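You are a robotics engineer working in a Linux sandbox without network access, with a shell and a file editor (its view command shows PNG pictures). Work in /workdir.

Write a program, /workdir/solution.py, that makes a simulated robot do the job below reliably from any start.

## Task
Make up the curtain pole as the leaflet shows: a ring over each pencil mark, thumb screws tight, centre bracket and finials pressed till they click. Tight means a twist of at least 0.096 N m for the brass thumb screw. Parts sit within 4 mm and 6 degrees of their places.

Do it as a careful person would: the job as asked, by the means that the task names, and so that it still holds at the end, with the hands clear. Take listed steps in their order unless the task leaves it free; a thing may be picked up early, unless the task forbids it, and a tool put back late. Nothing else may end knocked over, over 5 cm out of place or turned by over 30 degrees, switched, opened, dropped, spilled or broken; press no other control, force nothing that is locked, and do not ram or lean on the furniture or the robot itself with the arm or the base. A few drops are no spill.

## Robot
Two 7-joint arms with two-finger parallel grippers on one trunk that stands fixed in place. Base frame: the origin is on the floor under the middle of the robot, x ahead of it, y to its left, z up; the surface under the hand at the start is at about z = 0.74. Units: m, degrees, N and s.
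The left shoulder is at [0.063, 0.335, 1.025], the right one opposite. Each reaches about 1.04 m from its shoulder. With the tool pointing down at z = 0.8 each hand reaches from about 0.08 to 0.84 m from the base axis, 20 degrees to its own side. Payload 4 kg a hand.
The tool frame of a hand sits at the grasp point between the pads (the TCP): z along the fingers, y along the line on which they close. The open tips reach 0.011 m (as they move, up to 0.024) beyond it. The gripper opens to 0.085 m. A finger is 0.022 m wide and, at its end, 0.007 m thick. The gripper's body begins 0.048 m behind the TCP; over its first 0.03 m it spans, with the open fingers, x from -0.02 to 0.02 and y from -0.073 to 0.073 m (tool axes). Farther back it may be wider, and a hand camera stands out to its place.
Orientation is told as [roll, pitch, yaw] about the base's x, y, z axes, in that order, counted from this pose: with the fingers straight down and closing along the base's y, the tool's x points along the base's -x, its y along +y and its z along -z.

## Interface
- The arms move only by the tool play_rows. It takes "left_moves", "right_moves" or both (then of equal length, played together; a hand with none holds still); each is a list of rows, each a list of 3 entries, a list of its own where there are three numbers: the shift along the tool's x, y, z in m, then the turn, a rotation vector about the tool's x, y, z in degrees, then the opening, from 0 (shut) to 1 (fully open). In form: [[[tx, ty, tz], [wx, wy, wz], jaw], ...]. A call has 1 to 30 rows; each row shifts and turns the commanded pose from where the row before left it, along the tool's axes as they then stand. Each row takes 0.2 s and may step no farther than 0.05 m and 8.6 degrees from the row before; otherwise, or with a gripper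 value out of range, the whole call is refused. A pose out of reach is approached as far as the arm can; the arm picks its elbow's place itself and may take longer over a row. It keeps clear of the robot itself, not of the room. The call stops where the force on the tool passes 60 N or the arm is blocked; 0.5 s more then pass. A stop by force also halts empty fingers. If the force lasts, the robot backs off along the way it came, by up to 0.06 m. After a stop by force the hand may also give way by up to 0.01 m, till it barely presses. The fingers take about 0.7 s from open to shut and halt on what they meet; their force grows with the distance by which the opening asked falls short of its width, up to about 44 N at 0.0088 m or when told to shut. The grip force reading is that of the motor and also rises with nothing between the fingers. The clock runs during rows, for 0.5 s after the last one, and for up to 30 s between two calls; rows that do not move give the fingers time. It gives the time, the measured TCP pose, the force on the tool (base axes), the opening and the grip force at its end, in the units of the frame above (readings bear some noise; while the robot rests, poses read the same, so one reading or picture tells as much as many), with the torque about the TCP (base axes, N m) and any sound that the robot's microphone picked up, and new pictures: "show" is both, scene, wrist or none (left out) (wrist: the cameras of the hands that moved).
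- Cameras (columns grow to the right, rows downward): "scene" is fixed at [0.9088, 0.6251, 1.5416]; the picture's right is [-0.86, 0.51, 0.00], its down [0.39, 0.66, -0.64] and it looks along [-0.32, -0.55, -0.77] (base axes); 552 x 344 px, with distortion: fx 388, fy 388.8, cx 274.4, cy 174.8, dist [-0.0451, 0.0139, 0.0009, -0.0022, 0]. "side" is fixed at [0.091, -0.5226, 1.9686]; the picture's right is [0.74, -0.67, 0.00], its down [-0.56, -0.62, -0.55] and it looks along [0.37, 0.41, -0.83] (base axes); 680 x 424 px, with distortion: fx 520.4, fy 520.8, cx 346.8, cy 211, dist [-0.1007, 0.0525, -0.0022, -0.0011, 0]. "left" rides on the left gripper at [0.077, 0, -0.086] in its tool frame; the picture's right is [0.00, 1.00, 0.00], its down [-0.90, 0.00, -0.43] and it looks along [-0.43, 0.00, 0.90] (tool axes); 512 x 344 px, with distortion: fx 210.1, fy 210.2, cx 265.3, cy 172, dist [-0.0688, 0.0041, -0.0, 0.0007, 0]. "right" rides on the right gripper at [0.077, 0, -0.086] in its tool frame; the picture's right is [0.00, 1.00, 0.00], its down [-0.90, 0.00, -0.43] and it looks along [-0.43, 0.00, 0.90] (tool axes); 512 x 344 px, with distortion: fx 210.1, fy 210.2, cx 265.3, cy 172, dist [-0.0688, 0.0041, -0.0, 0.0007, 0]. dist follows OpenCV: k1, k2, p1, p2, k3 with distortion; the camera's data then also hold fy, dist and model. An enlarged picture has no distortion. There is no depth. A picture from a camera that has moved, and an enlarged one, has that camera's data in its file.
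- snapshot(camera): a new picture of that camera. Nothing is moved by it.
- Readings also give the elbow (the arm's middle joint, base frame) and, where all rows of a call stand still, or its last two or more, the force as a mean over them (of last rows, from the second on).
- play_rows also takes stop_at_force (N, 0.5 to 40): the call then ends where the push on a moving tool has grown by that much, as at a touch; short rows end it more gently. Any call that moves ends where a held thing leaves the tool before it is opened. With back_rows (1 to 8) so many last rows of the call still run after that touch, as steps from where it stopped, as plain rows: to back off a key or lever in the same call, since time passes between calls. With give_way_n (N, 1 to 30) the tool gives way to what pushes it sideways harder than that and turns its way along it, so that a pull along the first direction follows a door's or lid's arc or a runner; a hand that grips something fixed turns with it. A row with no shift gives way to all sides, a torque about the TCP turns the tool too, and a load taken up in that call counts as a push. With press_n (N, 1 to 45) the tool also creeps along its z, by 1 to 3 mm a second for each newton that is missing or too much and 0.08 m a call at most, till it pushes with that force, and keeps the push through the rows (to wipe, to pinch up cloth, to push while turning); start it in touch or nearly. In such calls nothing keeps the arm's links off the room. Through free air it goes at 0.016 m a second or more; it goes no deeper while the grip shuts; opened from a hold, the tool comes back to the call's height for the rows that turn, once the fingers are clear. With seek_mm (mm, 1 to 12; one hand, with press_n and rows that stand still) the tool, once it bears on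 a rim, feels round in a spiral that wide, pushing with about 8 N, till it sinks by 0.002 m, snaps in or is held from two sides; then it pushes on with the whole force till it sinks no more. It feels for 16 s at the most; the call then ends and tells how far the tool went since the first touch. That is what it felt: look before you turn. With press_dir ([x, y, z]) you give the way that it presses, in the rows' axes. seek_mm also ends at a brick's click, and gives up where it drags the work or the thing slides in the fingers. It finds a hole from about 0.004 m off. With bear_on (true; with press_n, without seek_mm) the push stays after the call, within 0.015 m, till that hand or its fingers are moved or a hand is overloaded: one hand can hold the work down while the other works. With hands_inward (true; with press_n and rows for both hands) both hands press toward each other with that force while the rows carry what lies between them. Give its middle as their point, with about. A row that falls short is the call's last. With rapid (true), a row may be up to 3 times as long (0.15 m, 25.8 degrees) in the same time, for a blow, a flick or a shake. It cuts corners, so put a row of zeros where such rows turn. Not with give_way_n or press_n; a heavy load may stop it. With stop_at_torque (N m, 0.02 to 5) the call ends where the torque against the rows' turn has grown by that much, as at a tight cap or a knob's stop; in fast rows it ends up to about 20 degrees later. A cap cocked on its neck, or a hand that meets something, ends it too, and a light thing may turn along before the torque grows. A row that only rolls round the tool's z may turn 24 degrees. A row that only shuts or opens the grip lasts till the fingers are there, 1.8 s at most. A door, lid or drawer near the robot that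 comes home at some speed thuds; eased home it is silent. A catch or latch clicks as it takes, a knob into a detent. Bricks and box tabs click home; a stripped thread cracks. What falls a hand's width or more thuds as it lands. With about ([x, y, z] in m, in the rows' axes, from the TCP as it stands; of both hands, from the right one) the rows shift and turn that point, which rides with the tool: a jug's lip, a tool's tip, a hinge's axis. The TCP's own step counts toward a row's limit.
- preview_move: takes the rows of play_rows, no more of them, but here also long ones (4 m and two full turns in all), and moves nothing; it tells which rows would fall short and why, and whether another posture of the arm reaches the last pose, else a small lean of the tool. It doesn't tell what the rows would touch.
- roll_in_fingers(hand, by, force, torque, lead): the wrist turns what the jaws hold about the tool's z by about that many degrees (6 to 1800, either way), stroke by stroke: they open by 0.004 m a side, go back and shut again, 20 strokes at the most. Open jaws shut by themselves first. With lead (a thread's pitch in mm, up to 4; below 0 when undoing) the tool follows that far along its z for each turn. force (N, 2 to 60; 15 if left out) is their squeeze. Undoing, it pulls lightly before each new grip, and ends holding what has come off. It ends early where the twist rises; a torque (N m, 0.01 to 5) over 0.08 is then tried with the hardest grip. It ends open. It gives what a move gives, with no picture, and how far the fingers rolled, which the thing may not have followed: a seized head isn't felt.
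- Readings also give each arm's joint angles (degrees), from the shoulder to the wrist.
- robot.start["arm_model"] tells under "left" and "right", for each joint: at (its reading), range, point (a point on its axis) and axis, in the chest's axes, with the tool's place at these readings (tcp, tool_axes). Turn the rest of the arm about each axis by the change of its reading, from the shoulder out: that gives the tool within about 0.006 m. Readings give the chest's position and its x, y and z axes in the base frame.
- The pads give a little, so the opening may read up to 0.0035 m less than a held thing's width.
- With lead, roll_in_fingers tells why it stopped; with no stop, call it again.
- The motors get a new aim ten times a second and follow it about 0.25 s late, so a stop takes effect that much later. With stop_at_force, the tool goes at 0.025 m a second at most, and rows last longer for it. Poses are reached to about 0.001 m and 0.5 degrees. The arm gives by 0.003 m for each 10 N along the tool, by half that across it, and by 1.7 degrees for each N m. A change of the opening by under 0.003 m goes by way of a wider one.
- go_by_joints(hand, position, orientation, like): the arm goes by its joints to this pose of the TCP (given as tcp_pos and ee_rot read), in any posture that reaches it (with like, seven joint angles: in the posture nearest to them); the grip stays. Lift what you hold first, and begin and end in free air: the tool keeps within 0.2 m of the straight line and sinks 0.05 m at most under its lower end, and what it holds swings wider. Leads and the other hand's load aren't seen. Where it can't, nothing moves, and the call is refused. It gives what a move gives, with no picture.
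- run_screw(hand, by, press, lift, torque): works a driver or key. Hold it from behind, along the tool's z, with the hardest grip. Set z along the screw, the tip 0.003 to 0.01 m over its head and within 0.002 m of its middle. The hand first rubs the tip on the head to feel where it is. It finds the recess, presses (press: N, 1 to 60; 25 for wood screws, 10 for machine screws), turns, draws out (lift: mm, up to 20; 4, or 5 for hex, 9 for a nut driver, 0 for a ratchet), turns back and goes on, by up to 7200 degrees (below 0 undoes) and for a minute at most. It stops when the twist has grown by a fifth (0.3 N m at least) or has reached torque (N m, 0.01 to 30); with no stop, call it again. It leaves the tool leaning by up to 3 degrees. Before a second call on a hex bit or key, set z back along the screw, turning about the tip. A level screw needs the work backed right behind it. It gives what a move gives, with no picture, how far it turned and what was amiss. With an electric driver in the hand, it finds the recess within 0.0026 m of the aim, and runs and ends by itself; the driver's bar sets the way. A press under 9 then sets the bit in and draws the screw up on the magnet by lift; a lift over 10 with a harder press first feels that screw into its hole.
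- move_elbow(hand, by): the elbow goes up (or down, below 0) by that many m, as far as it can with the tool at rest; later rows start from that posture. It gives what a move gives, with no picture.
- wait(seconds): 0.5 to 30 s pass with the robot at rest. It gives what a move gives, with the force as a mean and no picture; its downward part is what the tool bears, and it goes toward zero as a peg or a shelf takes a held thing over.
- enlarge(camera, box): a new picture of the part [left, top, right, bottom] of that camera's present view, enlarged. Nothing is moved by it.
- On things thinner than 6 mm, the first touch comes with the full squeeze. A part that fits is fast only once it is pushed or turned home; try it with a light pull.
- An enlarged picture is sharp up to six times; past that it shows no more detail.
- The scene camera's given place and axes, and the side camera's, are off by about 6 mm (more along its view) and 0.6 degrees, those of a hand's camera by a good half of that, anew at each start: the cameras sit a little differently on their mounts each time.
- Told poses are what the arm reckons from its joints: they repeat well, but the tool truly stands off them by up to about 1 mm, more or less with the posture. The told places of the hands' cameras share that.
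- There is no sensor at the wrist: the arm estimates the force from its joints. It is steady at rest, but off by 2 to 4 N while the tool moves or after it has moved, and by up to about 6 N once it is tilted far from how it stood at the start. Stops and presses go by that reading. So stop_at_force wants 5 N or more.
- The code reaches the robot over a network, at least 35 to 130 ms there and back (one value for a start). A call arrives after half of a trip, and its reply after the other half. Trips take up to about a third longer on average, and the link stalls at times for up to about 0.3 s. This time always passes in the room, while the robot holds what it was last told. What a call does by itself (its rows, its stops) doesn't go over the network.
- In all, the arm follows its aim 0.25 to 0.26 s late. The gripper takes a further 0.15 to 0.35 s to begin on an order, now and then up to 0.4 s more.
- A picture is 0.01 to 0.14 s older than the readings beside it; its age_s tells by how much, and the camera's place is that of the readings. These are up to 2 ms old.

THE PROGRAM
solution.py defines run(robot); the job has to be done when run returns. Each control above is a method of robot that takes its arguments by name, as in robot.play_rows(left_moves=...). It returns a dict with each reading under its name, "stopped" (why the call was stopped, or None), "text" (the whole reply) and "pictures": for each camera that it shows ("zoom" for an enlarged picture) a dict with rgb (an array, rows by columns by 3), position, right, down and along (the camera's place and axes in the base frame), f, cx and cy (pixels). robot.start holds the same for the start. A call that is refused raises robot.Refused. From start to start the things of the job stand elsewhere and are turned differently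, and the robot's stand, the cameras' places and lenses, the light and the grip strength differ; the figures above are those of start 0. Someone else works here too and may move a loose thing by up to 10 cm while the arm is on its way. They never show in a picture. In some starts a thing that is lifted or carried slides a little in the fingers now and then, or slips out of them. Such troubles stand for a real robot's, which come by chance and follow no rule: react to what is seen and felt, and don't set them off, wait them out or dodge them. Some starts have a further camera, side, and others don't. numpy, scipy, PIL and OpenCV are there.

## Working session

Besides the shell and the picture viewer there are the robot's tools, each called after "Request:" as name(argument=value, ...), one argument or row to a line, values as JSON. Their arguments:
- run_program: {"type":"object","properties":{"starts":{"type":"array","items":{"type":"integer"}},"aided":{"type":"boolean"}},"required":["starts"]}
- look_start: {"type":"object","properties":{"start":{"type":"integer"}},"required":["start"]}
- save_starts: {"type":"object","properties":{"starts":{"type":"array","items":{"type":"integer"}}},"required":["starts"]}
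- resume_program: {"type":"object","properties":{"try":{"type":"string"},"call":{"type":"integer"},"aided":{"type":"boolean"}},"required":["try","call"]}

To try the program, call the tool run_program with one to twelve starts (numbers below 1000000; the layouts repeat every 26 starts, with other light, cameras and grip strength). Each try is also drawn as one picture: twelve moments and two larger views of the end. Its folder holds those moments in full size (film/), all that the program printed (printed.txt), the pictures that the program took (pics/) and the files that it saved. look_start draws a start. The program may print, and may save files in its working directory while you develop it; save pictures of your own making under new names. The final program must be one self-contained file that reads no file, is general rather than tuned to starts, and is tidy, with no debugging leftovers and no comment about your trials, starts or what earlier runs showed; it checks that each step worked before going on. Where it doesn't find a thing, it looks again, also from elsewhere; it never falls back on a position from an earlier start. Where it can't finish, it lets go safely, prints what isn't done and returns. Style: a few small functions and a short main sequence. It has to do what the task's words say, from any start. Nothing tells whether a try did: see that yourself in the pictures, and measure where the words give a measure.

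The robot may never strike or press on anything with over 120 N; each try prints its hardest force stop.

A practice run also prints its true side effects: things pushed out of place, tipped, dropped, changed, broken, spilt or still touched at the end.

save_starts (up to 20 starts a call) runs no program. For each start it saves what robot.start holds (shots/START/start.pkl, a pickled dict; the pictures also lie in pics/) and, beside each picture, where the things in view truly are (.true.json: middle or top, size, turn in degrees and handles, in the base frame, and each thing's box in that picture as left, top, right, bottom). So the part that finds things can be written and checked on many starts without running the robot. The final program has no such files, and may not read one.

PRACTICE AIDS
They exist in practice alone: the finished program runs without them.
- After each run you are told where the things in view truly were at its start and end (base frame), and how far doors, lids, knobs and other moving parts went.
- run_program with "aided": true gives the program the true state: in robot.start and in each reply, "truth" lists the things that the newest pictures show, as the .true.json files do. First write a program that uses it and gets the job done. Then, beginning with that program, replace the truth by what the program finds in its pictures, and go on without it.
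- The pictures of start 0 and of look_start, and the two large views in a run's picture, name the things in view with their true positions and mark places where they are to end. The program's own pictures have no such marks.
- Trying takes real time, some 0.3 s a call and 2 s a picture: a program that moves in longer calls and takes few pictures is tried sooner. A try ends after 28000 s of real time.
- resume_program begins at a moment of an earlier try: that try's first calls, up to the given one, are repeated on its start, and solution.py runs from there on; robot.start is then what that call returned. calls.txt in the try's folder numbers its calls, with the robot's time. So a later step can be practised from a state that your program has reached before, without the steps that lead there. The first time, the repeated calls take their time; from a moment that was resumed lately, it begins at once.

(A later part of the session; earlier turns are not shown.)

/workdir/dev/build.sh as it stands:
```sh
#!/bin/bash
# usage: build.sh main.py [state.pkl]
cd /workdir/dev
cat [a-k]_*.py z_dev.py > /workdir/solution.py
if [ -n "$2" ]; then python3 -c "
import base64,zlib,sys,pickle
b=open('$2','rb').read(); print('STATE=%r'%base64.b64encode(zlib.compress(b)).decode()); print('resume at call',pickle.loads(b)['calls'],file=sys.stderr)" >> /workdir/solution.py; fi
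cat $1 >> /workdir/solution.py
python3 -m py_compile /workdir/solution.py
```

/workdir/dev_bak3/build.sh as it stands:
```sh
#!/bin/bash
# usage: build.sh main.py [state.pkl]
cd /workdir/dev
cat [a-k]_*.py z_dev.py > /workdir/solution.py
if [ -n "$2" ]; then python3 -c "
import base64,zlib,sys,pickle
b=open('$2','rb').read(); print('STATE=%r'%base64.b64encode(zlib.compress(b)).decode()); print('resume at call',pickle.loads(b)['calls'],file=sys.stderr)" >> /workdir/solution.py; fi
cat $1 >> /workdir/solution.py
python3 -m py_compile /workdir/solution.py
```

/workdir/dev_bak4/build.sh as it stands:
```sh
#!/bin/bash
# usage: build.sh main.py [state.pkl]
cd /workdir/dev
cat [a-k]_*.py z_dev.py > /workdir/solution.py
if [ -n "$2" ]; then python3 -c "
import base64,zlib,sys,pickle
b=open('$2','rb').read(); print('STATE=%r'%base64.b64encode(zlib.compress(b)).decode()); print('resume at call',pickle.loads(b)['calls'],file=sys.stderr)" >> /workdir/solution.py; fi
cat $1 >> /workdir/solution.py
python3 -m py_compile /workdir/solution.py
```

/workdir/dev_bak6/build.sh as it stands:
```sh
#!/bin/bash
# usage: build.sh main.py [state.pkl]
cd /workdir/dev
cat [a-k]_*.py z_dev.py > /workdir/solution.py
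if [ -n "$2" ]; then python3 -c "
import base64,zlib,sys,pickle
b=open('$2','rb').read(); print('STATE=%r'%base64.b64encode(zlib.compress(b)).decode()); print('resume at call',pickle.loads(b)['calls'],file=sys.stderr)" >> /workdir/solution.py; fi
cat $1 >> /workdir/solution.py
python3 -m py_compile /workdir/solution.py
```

```bash
cd /workdir/dev; ls -la; wc -l [a-k]_*.py z_dev.py m_slip.py; cat m_slip.py; cat z_dev.py
```

```text
total 356
drwxr-xr-x  2 agent agent  4096 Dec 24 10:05 .
drwxr-xr-x 14 agent agent  4096 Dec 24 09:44 ..
-rw-r--r--  1 agent agent  1984 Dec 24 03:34 a_geom.py
-rw-r--r--  1 agent agent  3162 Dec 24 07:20 b_kin.py
-rw-r--r--  1 agent agent  4449 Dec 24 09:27 bounds.pkl
-rwxr-xr-x  1 agent agent   434 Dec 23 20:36 build.sh
-rw-r--r--  1 agent agent  3651 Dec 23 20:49 c_shape.py
-rw-r--r--  1 agent agent   600 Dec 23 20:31 cal_009_start0.pkl
-rw-r--r--  1 agent agent   600 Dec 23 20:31 cal_009_start21.pkl
-rw-r--r--  1 agent agent  9591 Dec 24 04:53 d_see.py
-rw-r--r--  1 agent agent  7173 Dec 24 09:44 e_parts.py
-rw-r--r--  1 agent agent 17902 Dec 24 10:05 f_arm.py
-rw-r--r--  1 agent agent  4487 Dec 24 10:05 g_find.py
-rw-r--r--  1 agent agent 15180 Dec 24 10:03 g_survey.py
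-rw-r--r--  1 agent agent 21007 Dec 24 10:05 h_hold.py
-rw-r--r--  1 agent agent 21322 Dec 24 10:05 i_steps.py
-rw-r--r--  1 agent agent  2029 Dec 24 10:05 k_main.py
-rw-r--r--  1 agent agent  1499 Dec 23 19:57 lib0.py
-rw-r--r--  1 agent agent  1006 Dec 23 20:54 m_1.py
-rw-r--r--  1 agent agent  1447 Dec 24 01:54 m_10.py
-rw-r--r--  1 agent agent  1407 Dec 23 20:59 m_2.py
-rw-r--r--  1 agent agent  1714 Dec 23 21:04 m_3.py
-rw-r--r--  1 agent agent   303 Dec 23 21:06 m_3a.py
-rw-r--r--  1 agent agent  1111 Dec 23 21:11 m_4.py
-rw-r--r--  1 agent agent  1183 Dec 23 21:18 m_5.py
-rw-r--r--  1 agent agent  1692 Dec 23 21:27 m_6.py
-rw-r--r--  1 agent agent  2174 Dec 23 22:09 m_7.py
-rw-r--r--  1 agent agent   785 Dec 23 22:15 m_8.py
-rw-r--r--  1 agent agent   423 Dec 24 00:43 m_9.py
-rw-r--r--  1 agent agent  1959 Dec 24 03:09 m_drop.py
-rw-r--r--  1 agent agent  3543 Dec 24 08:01 m_flat.py
-rw-r--r--  1 agent agent  1964 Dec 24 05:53 m_full.py
-rw-r--r--  1 agent agent  1972 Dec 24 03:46 m_quick.py
-rw-r--r--  1 agent agent  3227 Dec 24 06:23 m_ring.py
-rw-r--r--  1 agent agent  2129 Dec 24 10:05 m_slip.py
-rw-r--r--  1 agent agent   533 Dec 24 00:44 m_survey.py
-rw-r--r--  1 agent agent  1028 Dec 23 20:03 mont.py
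-rwxr-xr-x  1 agent agent   199 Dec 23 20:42 off.sh
-rwxr-xr-x  1 agent agent   299 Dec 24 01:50 sec.sh
-rw-r--r--  1 agent agent   385 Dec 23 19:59 truth.py
-rw-r--r--  1 agent agent   705 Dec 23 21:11 v.py
-rw-r--r--  1 agent agent  2837 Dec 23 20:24 x_util.py
-rw-r--r--  1 agent agent   525 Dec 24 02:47 y_all.txt
-rw-r--r--  1 agent agent  1182 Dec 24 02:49 y_bench.txt
-rw-r--r--  1 agent agent  2302 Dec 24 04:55 y_draw.py
-rw-r--r--  1 agent agent  1202 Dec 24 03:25 y_dropsurvey.txt
-rw-r--r--  1 agent agent   222 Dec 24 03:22 y_dropv.txt
-rw-r--r--  1 agent agent  1815 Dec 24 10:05 y_head.txt
-rw-r--r--  1 agent agent   286 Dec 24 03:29 y_mat.txt
-rw-r--r--  1 agent agent  1081 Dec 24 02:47 y_match.txt
-rw-r--r--  1 agent agent  6429 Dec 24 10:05 y_mc.txt
-rw-r--r--  1 agent agent  4614 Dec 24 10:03 y_mc_body.txt
-rw-r--r--  1 agent agent  3368 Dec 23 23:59 y_mock.py
-rw-r--r--  1 agent agent  1387 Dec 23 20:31 y_off.py
-rw-r--r--  1 agent agent   136 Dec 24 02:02 y_plain.txt
-rw-r--r--  1 agent agent   233 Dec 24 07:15 y_q.txt
-rw-r--r--  1 agent agent   228 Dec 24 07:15 y_seam.txt
-rw-r--r--  1 agent agent  1798 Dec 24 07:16 y_seam2.txt
-rw-r--r--  1 agent agent  2580 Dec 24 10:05 y_seq.txt
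-rw-r--r--  1 agent agent  2313 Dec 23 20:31 y_shape.py
-rw-r--r--  1 agent agent  3268 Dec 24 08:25 y_stat.txt
-rw-r--r--  1 agent agent  1257 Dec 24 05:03 y_survey.txt
-rw-r--r--  1 agent agent  8720 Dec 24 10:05 z_dev.py
    80 a_geom.py
    65 b_kin.py
    74 c_shape.py
   197 d_see.py
   139 e_parts.py
   368 f_arm.py
    88 g_find.py
   261 g_survey.py
   417 h_hold.py
   470 i_steps.py
    52 k_main.py
   118 z_dev.py
    40 m_slip.py
  2369 total
QUICK=1
def fit_screw(cell,end):
    if not seated_at(cell, SCREW, screw_place(end)): start_screw(cell,end)
    s=seated_at(cell, SCREW, screw_place(end)); s.missing=False
def maybe_drop(arm,moment,lane_path):
    cell=arm.cell
    if cell.drops.get(cell.step)==moment:
        del cell.drops[cell.step]; log('FORCED DROP',arm.load.kind.name,moment,np.round(arm.load.middle,3))
        arm.open_to(arm.grip.width+0.004); cell.call('wait',seconds=1); arm.open_to(0)
def carry(way):
    arm, lane = way.arm, way.grip.bringing(way.path, way.there)[0]
    grasp(way)
    arm.go(*way.grip.leaving(arm.aim), speed=0.08)
    maybe_drop(arm,0,lane)
    check_grip(arm)
    arm.travel(*lane)
    maybe_drop(arm,1,lane)
    check_grip(arm)
    arm.lane = lane[:-1]
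_plan2=plan
def plan(cell,kind,path,arms):
    L=cell.loose(kind)
    if kind.name in cell.drags and len(L)==1 and L[0].middle[2]<0.758 and (kind is not SCREW or abs(L[0].pose[2,2])<0.5):
        cell.drags.remove(kind.name); log('FORCED DRAG',kind.name,np.round(L[0].middle,3)); return NO_WAY
    return _plan2(cell,kind,path,arms)
@guarded
def run(robot):
    cell=load_state(robot,STATE) if 'STATE' in globals() else Cell(robot)
    if 'STATE' not in globals():
        r=np.random.default_rng(int(abs(robot.start['left_tcp_pos'][1])*1e4))
        ks=[r.integers(3,5),r.integers(5,7),*r.choice(range(7,13),2,replace=False),r.integers(13,15),r.integers(15,17)]+[2]*r.integers(2)
        cell.drops={int(k):int(r.integers(2)) for k in ks}; cell.drags=['ring',str(r.choice(['half pole','thumb screw','end bracket','finial']))]; log('SCHEDULE',cell.drops,cell.drags)
    if getattr(cell,'troubled',0): done(cell,'resume',recover,cell)
    steps=[("finding the parts", get_ready), ("making room", make_room)]+leaflet()
    for k,(name,*step) in enumerate(steps):
        if k<getattr(cell,'step',0): continue
        log('STEP',k,name); cell.step=k; cell.troubled=0; save_state(cell,f'{k}'); cell.troubled=1
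        if not attempt(cell,name,*step): builtins.print('NOT DONE',name); break
        if k<17: tr(cell,'')
    log('STEP',99,'withdraw'); withdraw(cell); tr(cell,'')
# ---- development aids
import pickle, sys, time, traceback, base64, zlib, builtins
np.set_printoptions(precision=4, suppress=True, linewidth=190)
LOG = open('log.txt', 'w', buffering=1)
def log(*a): builtins.print(*a, file=LOG)
class Dev: watch = False; torque = False; quiet = False; calls = 0; pics = 0; tag = ''; cell = None; t0 = time.time()
_call = Cell.call
def _logged(self, control, **k):
    Dev.cell = self
    try: r = _call(self, control, **k); Dev.calls += 1
    except self.robot.Refused as e:
        log('  REFUSED', control, k.get('hand'), np.round(k.get('position', 0), 3), np.round(k.get('orientation', 0)), np.round(k.get('like', 0)), 'from', self.reply.get(str(k.get('hand')) + '_joint angles'), e); raise
    if control not in ('enlarge', 'snapshot'):
        h = k.get('hand') or ('left' if 'left_moves' in k else 'right')
        extra = {a: b for a, b in r.items() if a not in KNOWN and 'allow' not in a and 'mean' not in a and 'still' not in a}
        opts = {a: np.round(b, 2).tolist() if not isinstance(b, (bool, str)) else b for a, b in k.items() if 'moves' not in a and a not in ('hand', 'position', 'orientation', 'like')}
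        c = lambda v: str(v).replace(',', '')
        opts.pop('press_dir', 0)
        log(f"  #{Dev.calls} {r.get('time_s')} {control[:2]} {h[0]}{len(k.get(h + '_moves', []))} {opts or ''}", c(r.get(h + '_tcp_pos')), c(r.get(h + '_ee_rot')), 'F', c(r.get(h + '_mean force', r.get(h + '_wrist_force'))), 'M' + c(r.get(h + '_ft_torque')) if Dev.torque else '', 'g', r.get(h + '_finger_gap'), r.get(h + '_grip_force'),
            np.round(r.get(h + '_joint angles')).astype(int).tolist() if control[:2] == 'go' else '', r['stopped'] or '', extra or '')
        if Dev.watch: tr(self, 'ring')
    return r
Cell.call = _logged
_picture = Arm.picture
def _counted(self, frame):
    Dev.calls += 1; return _picture(self, frame)
Arm.picture = _counted
KNOWN = {'stopped', 'text', 'time_s', 'pictures', 'truth', 'chest position', 'chest axes'} | {f'{h}_{n}' for h in ('left', 'right') for n in ('tcp_pos', 'ee_rot', 'wrist_force', 'ft_torque', 'finger_gap', 'grip_force', 'joint angles', 'elbow')}
_pinit = Picture.__init__
def _pic(self, data, arm):
    _pinit(self, data, arm); Dev.pics += 1
    self.name = f'p{Dev.calls + 0:04d}'
    things = [(t.kind.name, t.pose, 'hand' if isinstance(t.carrier, Arm) else 'batten' if t.carrier else None) for t in arm.cell.things]
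    d = dict(data, side=arm.side, gap=arm.gap, camera=arm.camera, things=things, T=arm.pose, q=arm.read('joint angles'), other_q=arm.other.read('joint angles'), other_T=arm.other.pose, bounds=dict(table=arm.cell.table, front=arm.cell.front, left=arm.cell.left, right=arm.cell.right), truth=arm.cell.reply.get('truth'))
    d['rgb'] = cv2.imencode('.png', data['rgb'])[1]
    pickle.dump(d, open(self.name + '.pkl', 'wb'))
Picture.__init__ = _pic
_fit = fit
FITS = []
def fit(pictures, thing, spread, reach, frame=None, **k):
    r = _fit(pictures, thing, spread, reach, frame, **k)
    F = thing.pose if frame is None else frame
    D = inv(F) @ r[0] @ inv(thing.pose) @ F
    if not Dev.quiet:
        log(f"    fit {thing.kind.name} {[p.name for p in pictures][:2]} d={np.round(D[:3, 3] * 1000, 2)} r={np.round(rotvec(D), 2)} q={r[1]:.2f} n={r[2]} at {r[0][:3, 3]}")
        FITS.append(([p.name for p in pictures], thing.kind.name, thing.pose, r[0]))
    return r
def scene(cell, name, P=None, size=0.15, cam='scene'):
    lens = cell.robot.start['pictures'].get(cam) or START_LENS[cam]
    c = np.array([lens['right'], lens['down'], lens['along']]) @ (np.array(P) - lens['position']); u = np.array([lens['cx'], lens['cy']]) + lens['f'] * c[:2] / c[2]; w = size / c[2] * lens['f'] / 2
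    H, W = lens['rgb'].shape[:2]
    r = cell.call('enlarge', camera=cam, box=[int(max(0, u[0] - 1.6 * w)), int(max(0, u[1] - w)), int(min(W, u[0] + 1.6 * w)), int(min(H, u[1] + w))])
    cv2.imwrite(name + '.png', r['pictures']['zoom']['rgb'][..., ::-1])
def truth(cell, *names):
    r = cell.call('snapshot', camera='side'); t = r.get('truth') or []
    log('TRUTH', [(x['name'], x['centre'], x['yaw'], x['tilt']) for x in t if any(n in x['name'] for n in names)])
def save_state(cell, name):
    ix = {id(t): i for i, t in enumerate(cell.things)}
    st = dict(things=[(t.kind.name, t.local, t.carrier.side if isinstance(t.carrier, Arm) else ix.get(id(t.carrier))) for t in cell.things], more=[(t.place, t.missing, t.fast) for t in cell.things],
              arms={s: {k: (v if k != 'grip' or v is None else v.__dict__) for k, v in a.__dict__.items() if k not in ('cell', 'pose')} for s, a in cell.arms.items()},
              cell={k: v for k, v in cell.__dict__.items() if k not in ('robot', 'reply', 'arms', 'things', 'batten', 'pressed')}, calls=Dev.calls,
              lens={c: {k: (v if k != 'rgb' else np.zeros(v.shape[:2] + (0,))) for k, v in p.items()} for c, p in cell.robot.start['pictures'].items()})
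    pickle.dump(st, open(f'state_{name}.pkl', 'wb')); log('STATE', name, 'call', Dev.calls, 'time', cell.reply['time_s'], 'real', round(time.time() - Dev.t0))
def load_state(robot, text):
    st = pickle.loads(zlib.decompress(base64.b64decode(text)))
    robot.start['pictures'] = st['lens']
    cell = Cell(robot); K = {v.name: v for v in globals().values() if isinstance(v, Kind)}
    cell.things = [Thing(K[n], T) for n, T, c in st['things']]
    for t, (n, T, c) in zip(cell.things, st['things']): t.carrier = cell.arms[c] if isinstance(c, str) else None if c is None else cell.things[c]
    for t, m in zip(cell.things, st['more']): t.place, t.missing, t.fast = m
    cell.batten = next((t for t in cell.things if t.kind is BATTEN), None)
    for s, a in st['arms'].items(): cell.arms[s].__dict__.update(a)
    for a in cell.arms.values():
        if a.grip: d = a.grip; a.grip = Grip((0, 0, 0), 0, 0, 0, 0); a.grip.__dict__.update(d)
    cell.__dict__.update(st['cell']); Dev.calls = st['calls']
    return cell
def guarded(body):
    def run(robot):
        try: body(robot)
        except Exception: log(traceback.format_exc()); builtins.print(traceback.format_exc()[-200:])
        pickle.dump(FITS, open('fits.pkl', 'wb')); log('END real', round(time.time() - Dev.t0), 'calls', Dev.calls, 'pics', Dev.pics)
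    return run
KINDS={'oak batten':BATTEN,'centre bracket':CENTRE,'end bracket':END,'half pole':POLE,'brass thumb screw':SCREW,'brass ball finial':FINIAL,'brass curtain ring':RING}
def from_truth(tt):
    things=[]
    for t in tt:
        k=KINDS.get(t['name']); x,y,z=t['centre']
        if k is None: continue
        if k is BATTEN: T=standing(x,y,TABLE,(t['yaw']+180)%180-90)
        elif k is POLE: T=standing(x,y,TABLE+IN_CRADLE,(t['yaw']+90)%180-90)
        elif k is RING: T=standing(x,y,TABLE+IN_RACK,(t['yaw']+180)%180-90)
        elif k is SCREW and t['tilt']>150: T=standing(x,y,TABLE+0.022)@turn(X,180)
        else: T=standing(x,y,TABLE,t['yaw']+90)
        things.append(Thing(k,T))
    poles=sorted([t for t in things if t.kind is POLE],key=lambda t:t.pose[0,3]); rings=[t for t in things if t.kind is RING]
    if len(poles)==2:
        T=poles[0].pose.copy(); T[:3,3]=(poles[0].pose[:3,3]+poles[1].pose[:3,3])/2; T[2,3]=TABLE; things.append(Thing(CRADLE,T))
        poles[0].pose=poles[0].pose@shift(y=-0.108); poles[1].pose=poles[1].pose@turn(Z,180)@shift(y=-0.108)
    if len(rings)==6:
        T=rings[0].pose.copy(); T[:3,3]=np.mean([r.pose[:3,3] for r in rings],0); T[2,3]=TABLE; things.append(Thing(RACK,T))
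    return things
def aided_things(cell):
    tt=[]
    for cam in ('scene','side','left','right'):
        if cam in cell.robot.start['pictures']:
            for t in cell.call('snapshot',camera=cam).get('truth') or []:
                if not any(o['name']==t['name'] and o['centre']==t['centre'] for o in tt): tt.append(t)
    cell.things=from_truth(tt); cell.batten=next(t for t in cell.things if t.kind is BATTEN)
    ys=[t.pose[1,3] for t in cell.things]; cell.left=max(0.42,max(ys)+0.04); cell.right=min(-0.54,min(ys)-0.04)
    log([t.kind.name for t in cell.things])
def where(cell,thing):
    T=inv(cell.batten.pose)@thing.pose; log('    AT',thing.kind.name,np.round(T[:3,3]*1000,1),'y',np.round(T[:3,1],3),'z',np.round(T[:3,2],3))
def tr(cell,*names,cam='scene'):
    if 'truth' not in cell.robot.start: return
    t=cell.call('snapshot',camera=cam).get('truth')
    if not t: return
    b=[x for x in t if 'batten' in x['name']][0]; B=standing(*b['centre'][:2],TABLE,(b['yaw']+180)%180-90)
    log('      TRUE batten',b['centre'],b['yaw'],[(x['name'][-6:],np.round(apply(inv(B),x['centre'])*1000,1).tolist(),round((x['yaw']-b['yaw']+90)%180-90,1),x['tilt']) for x in t if any(n in x['name'] for n in names) and x['centre'][2]>0.79])
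```

```bash
cd /workdir/dev; cat h_hold.py
```

```text
# ---------------------------------------------------------------- planning how to take and bring parts

class Grip:
    """A tool pose in a part's frame: the tips reach `beyond` the point, which lies `aside` of the pads' middle."""

    def __init__(self, point, heading, lean, width, beyond, aside=0.0):
        self.pose = pose(point) @ leaning(heading, lean) @ shift(-aside, 0, beyond - tip_reach(width))
        self.width, self.wide, self.eased, self.lift = width, min(width + 0.014, FULL_GAP), width + 0.008, 0.06

    def leaving(self, tool):
        """Tool poses that lift the part; one that cannot be lifted far is then drawn back."""
        lifted = shift(z=self.lift) @ tool
        return [lifted] + [lifted @ shift(z=-0.06)] * (self.lift < 0.05)

    def coming(self, T):
        """Tool poses and openings for taking the part from T."""
        tool = T @ self.pose
        leaving = self.leaving(tool)
        return [tool @ shift(z=-0.07), tool] + leaving, [self.wide] + [self.width] * len(leaving)

    def bringing(self, path, S):
        """Tool poses and openings for taking the part, turned by S, along a path from above, and leaving it there."""
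        tools = [T @ S @ self.pose for T in path]
        return [shift(z=0.04) @ tools[0]] + tools + [tools[-1] @ shift(z=-0.06)], [self.width] * len(path) + [self.eased]

    def from_above(self, T, turned):
        """Those turns of a part at T with which the hand points downward and stays over the table."""
        heights, balls = (T @ turned @ self.pose)[:, 2], hand_balls(self.width)
        return turned[(heights[:, 2] < -0.15) & (heights[:, 3] + (heights[:, :3] @ balls[:, :3].T - balls[:, 3]).min(1) > TABLE)]


def pinch(frame, lean, width, depth, lift=0.06):
    """A grip with the corners of the pads, which close along a frame's y and reach this deep under its origin."""
    inset = max(depth, 0.0022) / (abs(np.sin(np.radians(lean))) + np.cos(np.radians(lean)))
    grip = Grip((0, 0, max(0.0022 - depth, 0)), 0, lean, width, inset, np.sign(lean) * (inset - 0.011))
    grip.pose, grip.lift = frame @ grip.pose, lift
    return grip


def turns(axis, step):
    return np.array([turn(axis, a) for a in range(0, 360, step)])


# Grips in order of preference; the later ones also suit a part that lies on its side or stands on its head.
# Spare grips serve only to move a part to where it can be taken better.
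# Waists (a frame with y across the part, and the width there) are where it can be pinched however it lies.
ACROSS, RING_WIDTH = turn(Z, 90), 2 * (RING_RADIUS + RING_WIRE)
CENTRE.grips = ([Grip((0, 0, 0.068), 0, lean, 0.072, 0.016) for lean in (32, 42, 20, 52, 62, 5)]
                + [Grip((0, 0, 0.068), 0, lean, 0.072, 0.005) for lean in (60, 122)])
CENTRE.spare = [Grip((0, 0, 0.068), 0, lean, 0.072, 0.004) for lean in (90, -90, -60, -125)]
CENTRE.waists = [(shift(z=0.068), 0.072), (shift(z=0.068) @ ACROSS, 0.025), (shift(z=0.036), 0.014), (shift(z=0.036) @ ACROSS, 0.014)]
POLE.grips = [Grip((0, 0.09, 0), -90, lean, 0.016, beyond)
              for lean, beyond in ((30, 0.008), (15, 0.008), (0, 0.008), (15, 0.003), (0, 0.0055))]
POLE.waists = [(shift(y=y) @ ACROSS, 0.016) for y in (0.1, 0.06, 0.14, 0.02, 0.18)]
SCREW.grips = ([Grip((0, 0, 0.0115), 0, lean, 0.02, 0.0, -0.011) for lean in (45, 55, 35)]
               + [Grip((0, 0, 0.0115), 0, 0, 0.02, 0.0), Grip((0, 0, 0.0145), 0, 55, 0.02, 0.002),
                  Grip((0, 0, 0.0085), 0, -120, 0.02, 0.003)])
SCREW.waists = [(shift(z=0.016), 0.02), (shift(z=0.011) @ turn(X, 90), 0.022)]
RING.grips = ([Grip((0, 0, 0), 0, lean, 0.005, -0.0145) for lean in (55, 65)]
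              + [Grip((0, 0, 0), 0, lean, 0.005, beyond, aside) for lean, beyond, aside in
                 ((42, -0.0125, 0.012), (30, -0.0085, 0.02), (18, -0.006, 0.023))])
RING.spare = [pinch(turn(Y, roll) @ ACROSS @ turn(Y, -90), lean, RING_WIDTH, depth) for depth in (0.005, 0.0022)
              for lean in (-35, 0, -50) for roll in (0, 30, -30, 60, -60, 120, -120, 150, -150, 180)]
RING.waists = [(turn(Y, roll) @ ACROSS, RING_WIDTH) for roll in (0, 20, -20, 40, -40, 60, -60)]
END.grips = ([Grip((0, 0, 0.031), 0, lean, 0.014, 0.010) for lean in (62, 70, 55)]
             + [Grip((0, 0, 0.06), 0, lean, 0.014, 0.012) for lean in (5, 25, 40)]
             + [Grip((0, 0, 0.031), heading, 62, 0.014, 0.005) for heading in (0, 90)])
END.spare = [Grip((0, 0, 0.066), 90, lean, 0.0274, 0.009) for lean in (20, 40)]
END.waists = [(shift(z=0.031), 0.014), (shift(z=0.031) @ ACROSS, 0.014), (shift(z=0.066), 0.014), (shift(z=0.066) @ ACROSS, 0.0274)]
FINIAL.grips = ([Grip((0, 0, 0.0335), 0, lean, 0.0325, 0.013) for lean in (-35, -45, 68, 55, -25, 30, 5)]
                + [Grip((0, 0, 0.0335), 0, lean, 0.0325, 0.007) for lean in (-50, 55)])
FINIAL.waists = [(shift(z=0.0335) @ turn(X, skew), 0.0325) for skew in (0, 25, -25)]
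CENTRE.turns = END.turns = RING.turns = turns(Z, 180)
SCREW.turns = FINIAL.turns = turns(Z, 15)
POLE.turns = turns(Y, 10)

Way = collections.namedtuple("Way", "cost arm grip path there here thing", defaults=(None,) * 6)
NO_WAY = Way(np.inf)
CLEARANCE = shift(z=0.003)       # a part may be let go this far over its resting place if the fingers are in the way


def ranked(ways):
    return sorted((way for way in ways if np.isfinite(way.cost)), key=first)


def dearer(way, cost):
    return way._replace(cost=way.cost + cost)


def cheapest(ways, extend=lambda way: way):
    """The cheapest of these ways once they are extended, which only ever adds to their cost."""
    best = NO_WAY
    for way in ranked(ways):
        if way.cost < best.cost:
            best = min(best, extend(way), key=first)
    return best


def easiest(arm, moves, obstacles):
    """The least cost among these moves (each its tool poses and openings), and which move has it."""
    lowest = [(min(tools, key=lambda T: T[2, 3]), openings[0]) for tools, openings in moves]
    rough = [strain_at(arm.side, T) if T[2, 2] < -0.15 and gaps_to(obstacles, moved_balls(T, hand_balls(gap))).min() > 0
             else np.inf for T, gap in lowest]
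    best = (np.inf, 0)
    for k in np.argsort(rough):
        if rough[k] < best[0]:
            best = min(best, (arm.cost(*moves[k], obstacles), k))
    return best


def free_spots(cell, others):
    """A few points on the table, between the two arms, with the most room around them."""
    grid = [(x, y) for x in np.arange(0.54, 0.8, 0.02) for y in np.arange(-0.36, 0.37, 0.02) if cell.on_table(x, y)]
    room = [gaps_to(others, np.array([[x, y, TABLE + 0.01, 0]])).min() for x, y in grid]
    merit = [min(r, 0.075) - 0.08 * abs(y) - 0.1 * abs(x - 0.64) for r, (x, y) in zip(room, grid)]
    spots = []
    for k in np.argsort(merit)[::-1]:
        if room[k] > 0.03 and all(np.hypot(*np.subtract(grid[k], spot)) > 0.09 for spot in spots):
            spots.append(grid[k])
    return spots[:5]


def resting_places(cell, thing):
    """For each way in which the thing can rest, the poses in which it may be set down for a new grip."""
    kind, others = thing.kind, boxes_of([t for t in cell.things if t is not thing])
    slots = [T for holder in cell.loose({RING: RACK, POLE: CRADLE}.get(kind)) for T in slots_of(holder)]
    slots = [T for T in slots if all(np.linalg.norm(apply(T, kind.middle) - t.middle) > 0.02 for t in cell.loose(kind))]
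    slots += [T @ END_FOR_END for T in slots if kind is POLE]
    spots = free_spots(cell, others)
    places = [[standing(x, y, TABLE, yaw) @ rest @ shift(*-kind.middle) for x, y in spots for yaw in yaws(kind, rest, 30)]
              for rest in kind.rests]
    return [slots] + [[T for T in poses if gaps_to(others, moved_balls(T, kind.balls)).min() > 0.01
                       and all(cell.on_table(x, y) for x, y, _ in apply(T, kind.corners))] for poses in places]


class Planner:
    """Ways of moving one thing. A way begins as an arm and a grip; taking the thing and bringing it add to its cost."""

    def __init__(self, cell, thing):
        self.cell, self.thing, self.kind, self.obstacles = cell, thing, thing.kind, cell.obstacles([thing])
        self.usual = self.rated(self.kind.grips, 0, 0.4)
        self.every = self.usual + self.rated(self.kind.spare, 3, 0.1)

    def rated(self, grips, least, rise):
        return [Way(least + rise * k, arm, grip) for k, grip in enumerate(grips) for arm in self.cell.arms.values()]

    def pinches(self):
        """Grips for the thing just as it lies: on each of its waists that is about level, from any side
        from which the fingers stay off the rest of it."""
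        T, kind, body = self.thing.pose, self.kind, points_within(self.kind) + self.kind.middle
        overhead = moved_balls([shift(z=z) @ T for z in (0.02, 0.04, 0.06)], kind.balls)
        lift = 0.06 if gaps_to(self.obstacles, overhead).min() > 0 else 0.012
        frames = [(min(kind.turns @ waist, key=lambda F: abs((T @ F)[2, 1])), width) for waist, width in kind.waists]
        for (frame, width), depth, lean, side in itertools.product(
                frames, (0.0022, -0.0015) if kind is RING else (0.01, 0.005), (0, 20, 40, 55, 68, -20), turns(Z, 180)):
            up = (T @ frame)[2]
            grip = pinch(frame @ turn(Y, np.degrees(np.arctan2(up[0], up[2]))) @ side, lean, width, depth, lift)
            hand = moved_balls(grip.pose, hand_balls(width))
            if abs(up[1]) < 0.5 and (cdist(hand[:, :3], body).min(1) > hand[:, 3] - 0.0005).all():
                yield grip

    def taken(self, way, T):
        turned = way.grip.from_above(T, self.kind.turns)
        cost, k = easiest(way.arm, [way.grip.coming(T @ S) for S in turned], self.obstacles)
        cost += self.cell.variety * self.cell.chance.random()
        return dearer(way, cost)._replace(here=turned[k], thing=self.thing) if np.isfinite(cost) else NO_WAY

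    def brought(self, way, path):
        turned = way.grip.from_above(path[-1], self.kind.turns) if way.grip else []
        cost, k = easiest(way.arm, [way.grip.bringing(path, S) for S in turned], self.obstacles)
        return dearer(way, cost)._replace(there=turned[k], path=path) if np.isfinite(cost) else NO_WAY

    def way_from(self, T, ways):
        return cheapest(ways, lambda way: self.taken(way, T))

    def by_relay(self, ends, places, relays):
        """The first leg of a way on which the thing is set down and taken anew, up to so many times,
        until it can go on by one of the ways `ends`."""
        starts = ranked(self.taken(way, self.thing.pose) for way in self.every + self.rated(self.pinches(), 6, 0.02))
        for _ in range(relays if starts else 0):
            stops = [ranked(Way(self.way_from(T, ends).cost, path=[CLEARANCE @ T]) for T in poses) for poses in places]
            best = cheapest(sum(stops, []), lambda stop: dearer(
                cheapest(starts, lambda way: self.brought(way, stop.path)), stop.cost))
            if best is not NO_WAY:
                return best
            onward = ranked(dearer(self.brought(way, stop.path), stop.cost)
                            for some in stops for stop in some[:12] for way in self.every)
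            ends = {(way.arm, way.grip): way for way in onward[::-1]}.values()
        return NO_WAY


def plan(cell, kind, path, arms):
    """How to begin bringing a loose part of this kind along the path: straight there, or first to a resting place."""
    planners = [Planner(cell, thing) for thing in cell.loose(kind)]
    expect(planners, f"no {kind.name} is to be seen")
    ends = ranked(planners[0].brought(way, path) for way in planners[0].usual if way.arm in arms)
    best = cheapest(p.way_from(p.thing.pose, ends) for p in planners)
    if best.cost > 40 and ends:
        relays = (p.by_relay(ends, resting_places(cell, p.thing), 3) for p in planners)
        best = cheapest([best, dearer(next((way for way in relays if way is not NO_WAY), NO_WAY), 20)])
    return best


# ---------------------------------------------------------------- taking, carrying and leaving parts

def holds(arm):
    return max(0.0015, arm.grip.width - 0.0045) < arm.gap < arm.grip.width + 0.003


def check_grip(arm):
    expect(holds(arm), f"the {arm.side} hand does not hold the part")


def close_on(arm, thing, grip, hold):
    """Come to a thing from 7 cm off, steering by the camera, and shut the fingers with the tool at `hold` on it."""
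    arm.open_to(max(grip.wide, 0.05))
    expect(see_standing(arm, thing, 0.012), f"the {thing.kind.name} is not where it was")
    arm.open_to(grip.wide)
    arm.go(thing.pose @ hold @ shift(z=-0.05), thing.pose @ hold)
    expect(see_standing(arm, thing, 0.004), f"the {thing.kind.name} is not between the fingers")
    arm.settle(thing.pose @ hold)
    if thing.kind is RING and abs(thing.pose[2, 1]) > 0.97:      # it lies flat: the tips have to graze what it lies on
        tips = moved_balls(arm.pose, hand_balls(grip.width))
        arm.move(shift(z=min(thing.pose[2, 3] - RING_WIRE - 0.0018 - (tips[:, 2] - tips[:, 3]).min(), 0)) @ arm.aim)
    arm.open_to(0)
    arm.grip = grip
    check_grip(arm)
    see_standing(arm, thing, 0.002)


def grasp(way):
    arm, thing = way.arm, way.thing
    arm.other.park()
    arm.travel(*way.grip.coming(thing.pose @ way.here)[0])
    close_on(arm, thing, way.grip, way.here @ way.grip.pose)
    thing.pose = thing.pose @ way.here @ inv(way.there)
    thing.ride(arm)


def check_load(arm):
    check_grip(arm)
    expect(see_load(arm), f"the {arm.load.kind.name} has shifted in the fingers")


def let_go(arm, carrier, local):
    thing = arm.load
    arm.open_to(arm.grip.eased)
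    thing.carrier, thing.local, arm.lane = carrier, local, []
    arm.go(arm.pose @ shift(z=-0.06))


def set_down(arm, T):
    """Lower the load to the resting place under T; a rack or cradle there is looked at first."""
    check_grip(arm)
    see_load(arm)
    T = inv(CLEARANCE) @ T
    for holder in arm.cell.loose(RACK) + arm.cell.loose(CRADLE):
        if any(apart(T, slot)[0] < 0.002 for slot in slots_of(holder)):
            in_holder = inv(holder.pose) @ T
            see_standing(arm, holder, 0.004)
            T = holder.pose @ in_holder
    arm.settle(shift(z=0.024) @ T @ inv(arm.load.local))
    arm.move(shift(z=-0.025) @ arm.aim, speed=0.02, stop_at_force=7)
    arm.load.rivals = [T]
    let_go(arm, None, T)


def carry(way):
    arm, lane = way.arm, way.grip.bringing(way.path, way.there)[0]
    grasp(way)
    arm.go(*way.grip.leaving(arm.aim), speed=0.08)
    check_grip(arm)
    arm.travel(*lane)
    check_grip(arm)
    arm.lane = lane[:-1]


def put_away(arm):
    """Set the load, if there is one, down wherever that can be done with the present grip."""
    thing, grip = arm.load, copy.copy(arm.grip)
    if thing is None:
        return None
    grip.pose = inv(thing.local)
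    for poses in resting_places(arm.cell, thing):
        poses = [CLEARANCE @ T @ S for T in poses for S in thing.kind.turns]
        moves = [grip.bringing([T], UPRIGHT) for T in poses]
        cost, k = easiest(arm, moves, arm.cell.obstacles())
        if np.isfinite(cost):
            arm.other.park()
            arm.travel(*moves[k][0])
            return set_down(arm, poses[k])
    raise Trouble(f"nowhere to set the {thing.kind.name} down")


def note_loss(arm):
    """A part that slipped out while it was being fitted may have stayed on the work; any other has to be found anew."""
    cell, lost = arm.cell, arm.load
    arm.open_to(arm.gap + 0.01)
    lost.ride(cell.batten)
    lost.missing = True
    if lost.place is not None and abs(lost.local[2, 3] - lost.place[2, 3]) < 0.012 and arm.lane:
        lost.local = shift(y=lost.local[1, 3] - lost.place[1, 3]) @ lost.place
    else:
        cell.things.remove(lost)


def back_off(arm):
    """Take a hand out of the work: with a load, by the way it came; without, straight back."""
    cell, arm.aim = arm.cell, arm.pose
    if arm.load and not holds(arm):
        note_loss(arm)
    if arm.load and arm.load.fast:
        let_go(arm, cell.batten, arm.load.place)
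    elif not arm.load:
        if arm.gap > 0.002 and arm.opening == 0:
            arm.open_to(arm.gap + 0.01)
        if gaps_to(cell.obstacles(), moved_balls(arm.pose, arm.balls())).min() < 0.008:
            arm.move(arm.pose @ shift(z=-0.05), speed=0.05, stop_at_force=15)
    elif arm.lane:
        legs = [min(apart(arm.pose, T)[0] for T in along_path(leg, 0.002)) for leg in zip(arm.lane, arm.lane[1:])]
        offset = np.argmin(np.round(legs, 3))
        arm.move(*arm.lane[offset::-1], speed=0.05, stop_at_force=15)
    arm.lane = []


def recover(cell):
    """After a trouble: free both hands, see anew where everything is, and set down what is still held."""
    for arm in sorted(cell.arms.values(), key=lambda arm: arm.load is None):
        back_off(arm)
    with contextlib.suppress(Trouble):       # the right arm may have to make way first
        cell.arms["left"].park()
    if cell.batten:
        take_stock(cell, overview_pictures(cell))
    for arm in cell.arms.values():
        put_away(arm)
    settle_doubts(cell, [CENTRE, POLE, SCREW, RING, END, FINIAL])


def tip_poses(T, leans):
    """Tool poses with the shut finger tips on a frame's origin, coming down its z."""
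    return [T @ Grip((0, 0, 0), heading, lean, 0, 0, -0.009 * (lean > 0)).pose for lean in leans for heading in range(0, 360, 30)]


def ways_out(cell, thing, obstacles):
    """Shifts by which a lying part can slide or roll without meeting anything; the one that frees it most comes first."""
    balls, found = moved_balls(thing.pose, thing.kind.balls), []
    least = np.minimum(gaps_to(obstacles, balls), 0.002) - 0.001
    for step in turns(Z, 30)[:, :3, 0] * (0.024 if thing.kind in (POLE, SCREW, FINIAL) else 0.05):
        swept = moved_balls([pose(share * step) for share in (0.3, 0.6, 1)], balls)
        if (gaps_to(obstacles, swept) > least).all() and cell.on_table(*(thing.middle + 2 * step)[:2]):
            gaps = gaps_to(obstacles, moved_balls([pose(step), pose(step + 0.03 * Z)], balls))
            found.append((np.exp(-gaps / 0.025).sum() + 10 * abs(thing.middle[0] + step[0] - 0.64), pose(step)))
    return [step for _, step in sorted(found, key=first)]


def drag_out(cell, thing):
    """Draw a lying part that no grip can take a little way into the open, with the shut finger tips on its top."""
    obstacles, heights = cell.obstacles([thing]), apply(thing.pose, np.vstack(thing.kind.solids))[:, 2]
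    tips = tip_poses(shift(*thing.middle[:2], heights.max() + 0.002), (0, 20, 35, 50, 65))
    for step in ways_out(cell, thing, obstacles) if np.ptp(heights) < 0.045 else []:
        moves = [([T @ shift(z=-0.06), T, step @ T, step @ T @ shift(z=-0.06)], [0, 0, 0]) for T in tips]
        (cost, k), arm = min(((easiest(arm, moves, obstacles), arm) for arm in cell.arms.values()), key=first)
        if np.isfinite(cost):
            arm.other.park()
            arm.open_to(0)
            arm.travel(*moves[k][0])
            arm.settle(shift(z=0.003) @ tips[k])
            arm.move(shift(z=-0.016) @ arm.aim, speed=0.01, stop_at_force=5)
            arm.move(shift(z=-0.0015) @ arm.aim, shift(z=-0.0015) @ step @ arm.aim, speed=0.02, stop_at_force=15)
            return arm.go(step @ tips[k], moves[k][0][-1], speed=0.05)
    return None


def fetch(cell, kind, path, arms=None):
    """Bring a loose part of this kind to above the start of a path to its place; gives the arm that holds it."""
    for _ in range(5):
        places = [cell.batten.pose @ T for T in path]
        way = plan(cell, kind, places, arms or list(cell.arms.values()))
        if way is NO_WAY:
            drag_out(cell, cell.loose(kind)[0])
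            break
        carry(way)
        if way.path is places:
            way.thing.place = path[-1]
            check_load(way.arm)
            check_batten(way.arm, path[0][1, 3])
            check_reach(way.arm, path)
            return way.arm
        set_down(way.arm, way.path[0])
    raise Trouble(f"no good grip on the {kind.name}")


def tool_for(arm, local):
    """The tool pose that puts the load at this pose on the batten."""
    return arm.cell.batten.pose @ local @ inv(arm.load.local)


def check_reach(arm, path):
    """The load may sit in the fingers otherwise than was planned: the hand must still be able to bring it along its path."""
    tools = [tool_for(arm, T) for T in path]
    gaps = gaps_to(arm.cell.obstacles(), moved_balls(along_path(tools), hand_balls(arm.grip.width)))
    log('    REACH', round(arm.strains(tools)[1].min(), 1), round(gaps.min() * 1000, 1))
    expect(np.isfinite(arm.strains(tools)[1].min()) and gaps.min() > -0.002, f"the {arm.load.kind.name} is held awry")


def on_batten(cell, thing):
    return inv(cell.batten.pose) @ thing.pose


def line_up(arm, local):
    """Bring the load to this pose on the batten, look at both from there, and trim."""
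    arm.go(tool_for(arm, local))
    check_load(arm)
    check_batten(arm, local[1, 3])
    arm.settle(tool_for(arm, local))
```

```bash
cd /workdir/dev; ./build.sh m_slip.py; cd ..; python -c "import solution" && wc -l solution.py; rm -f log.txt
```

```text
2369 solution.py
```

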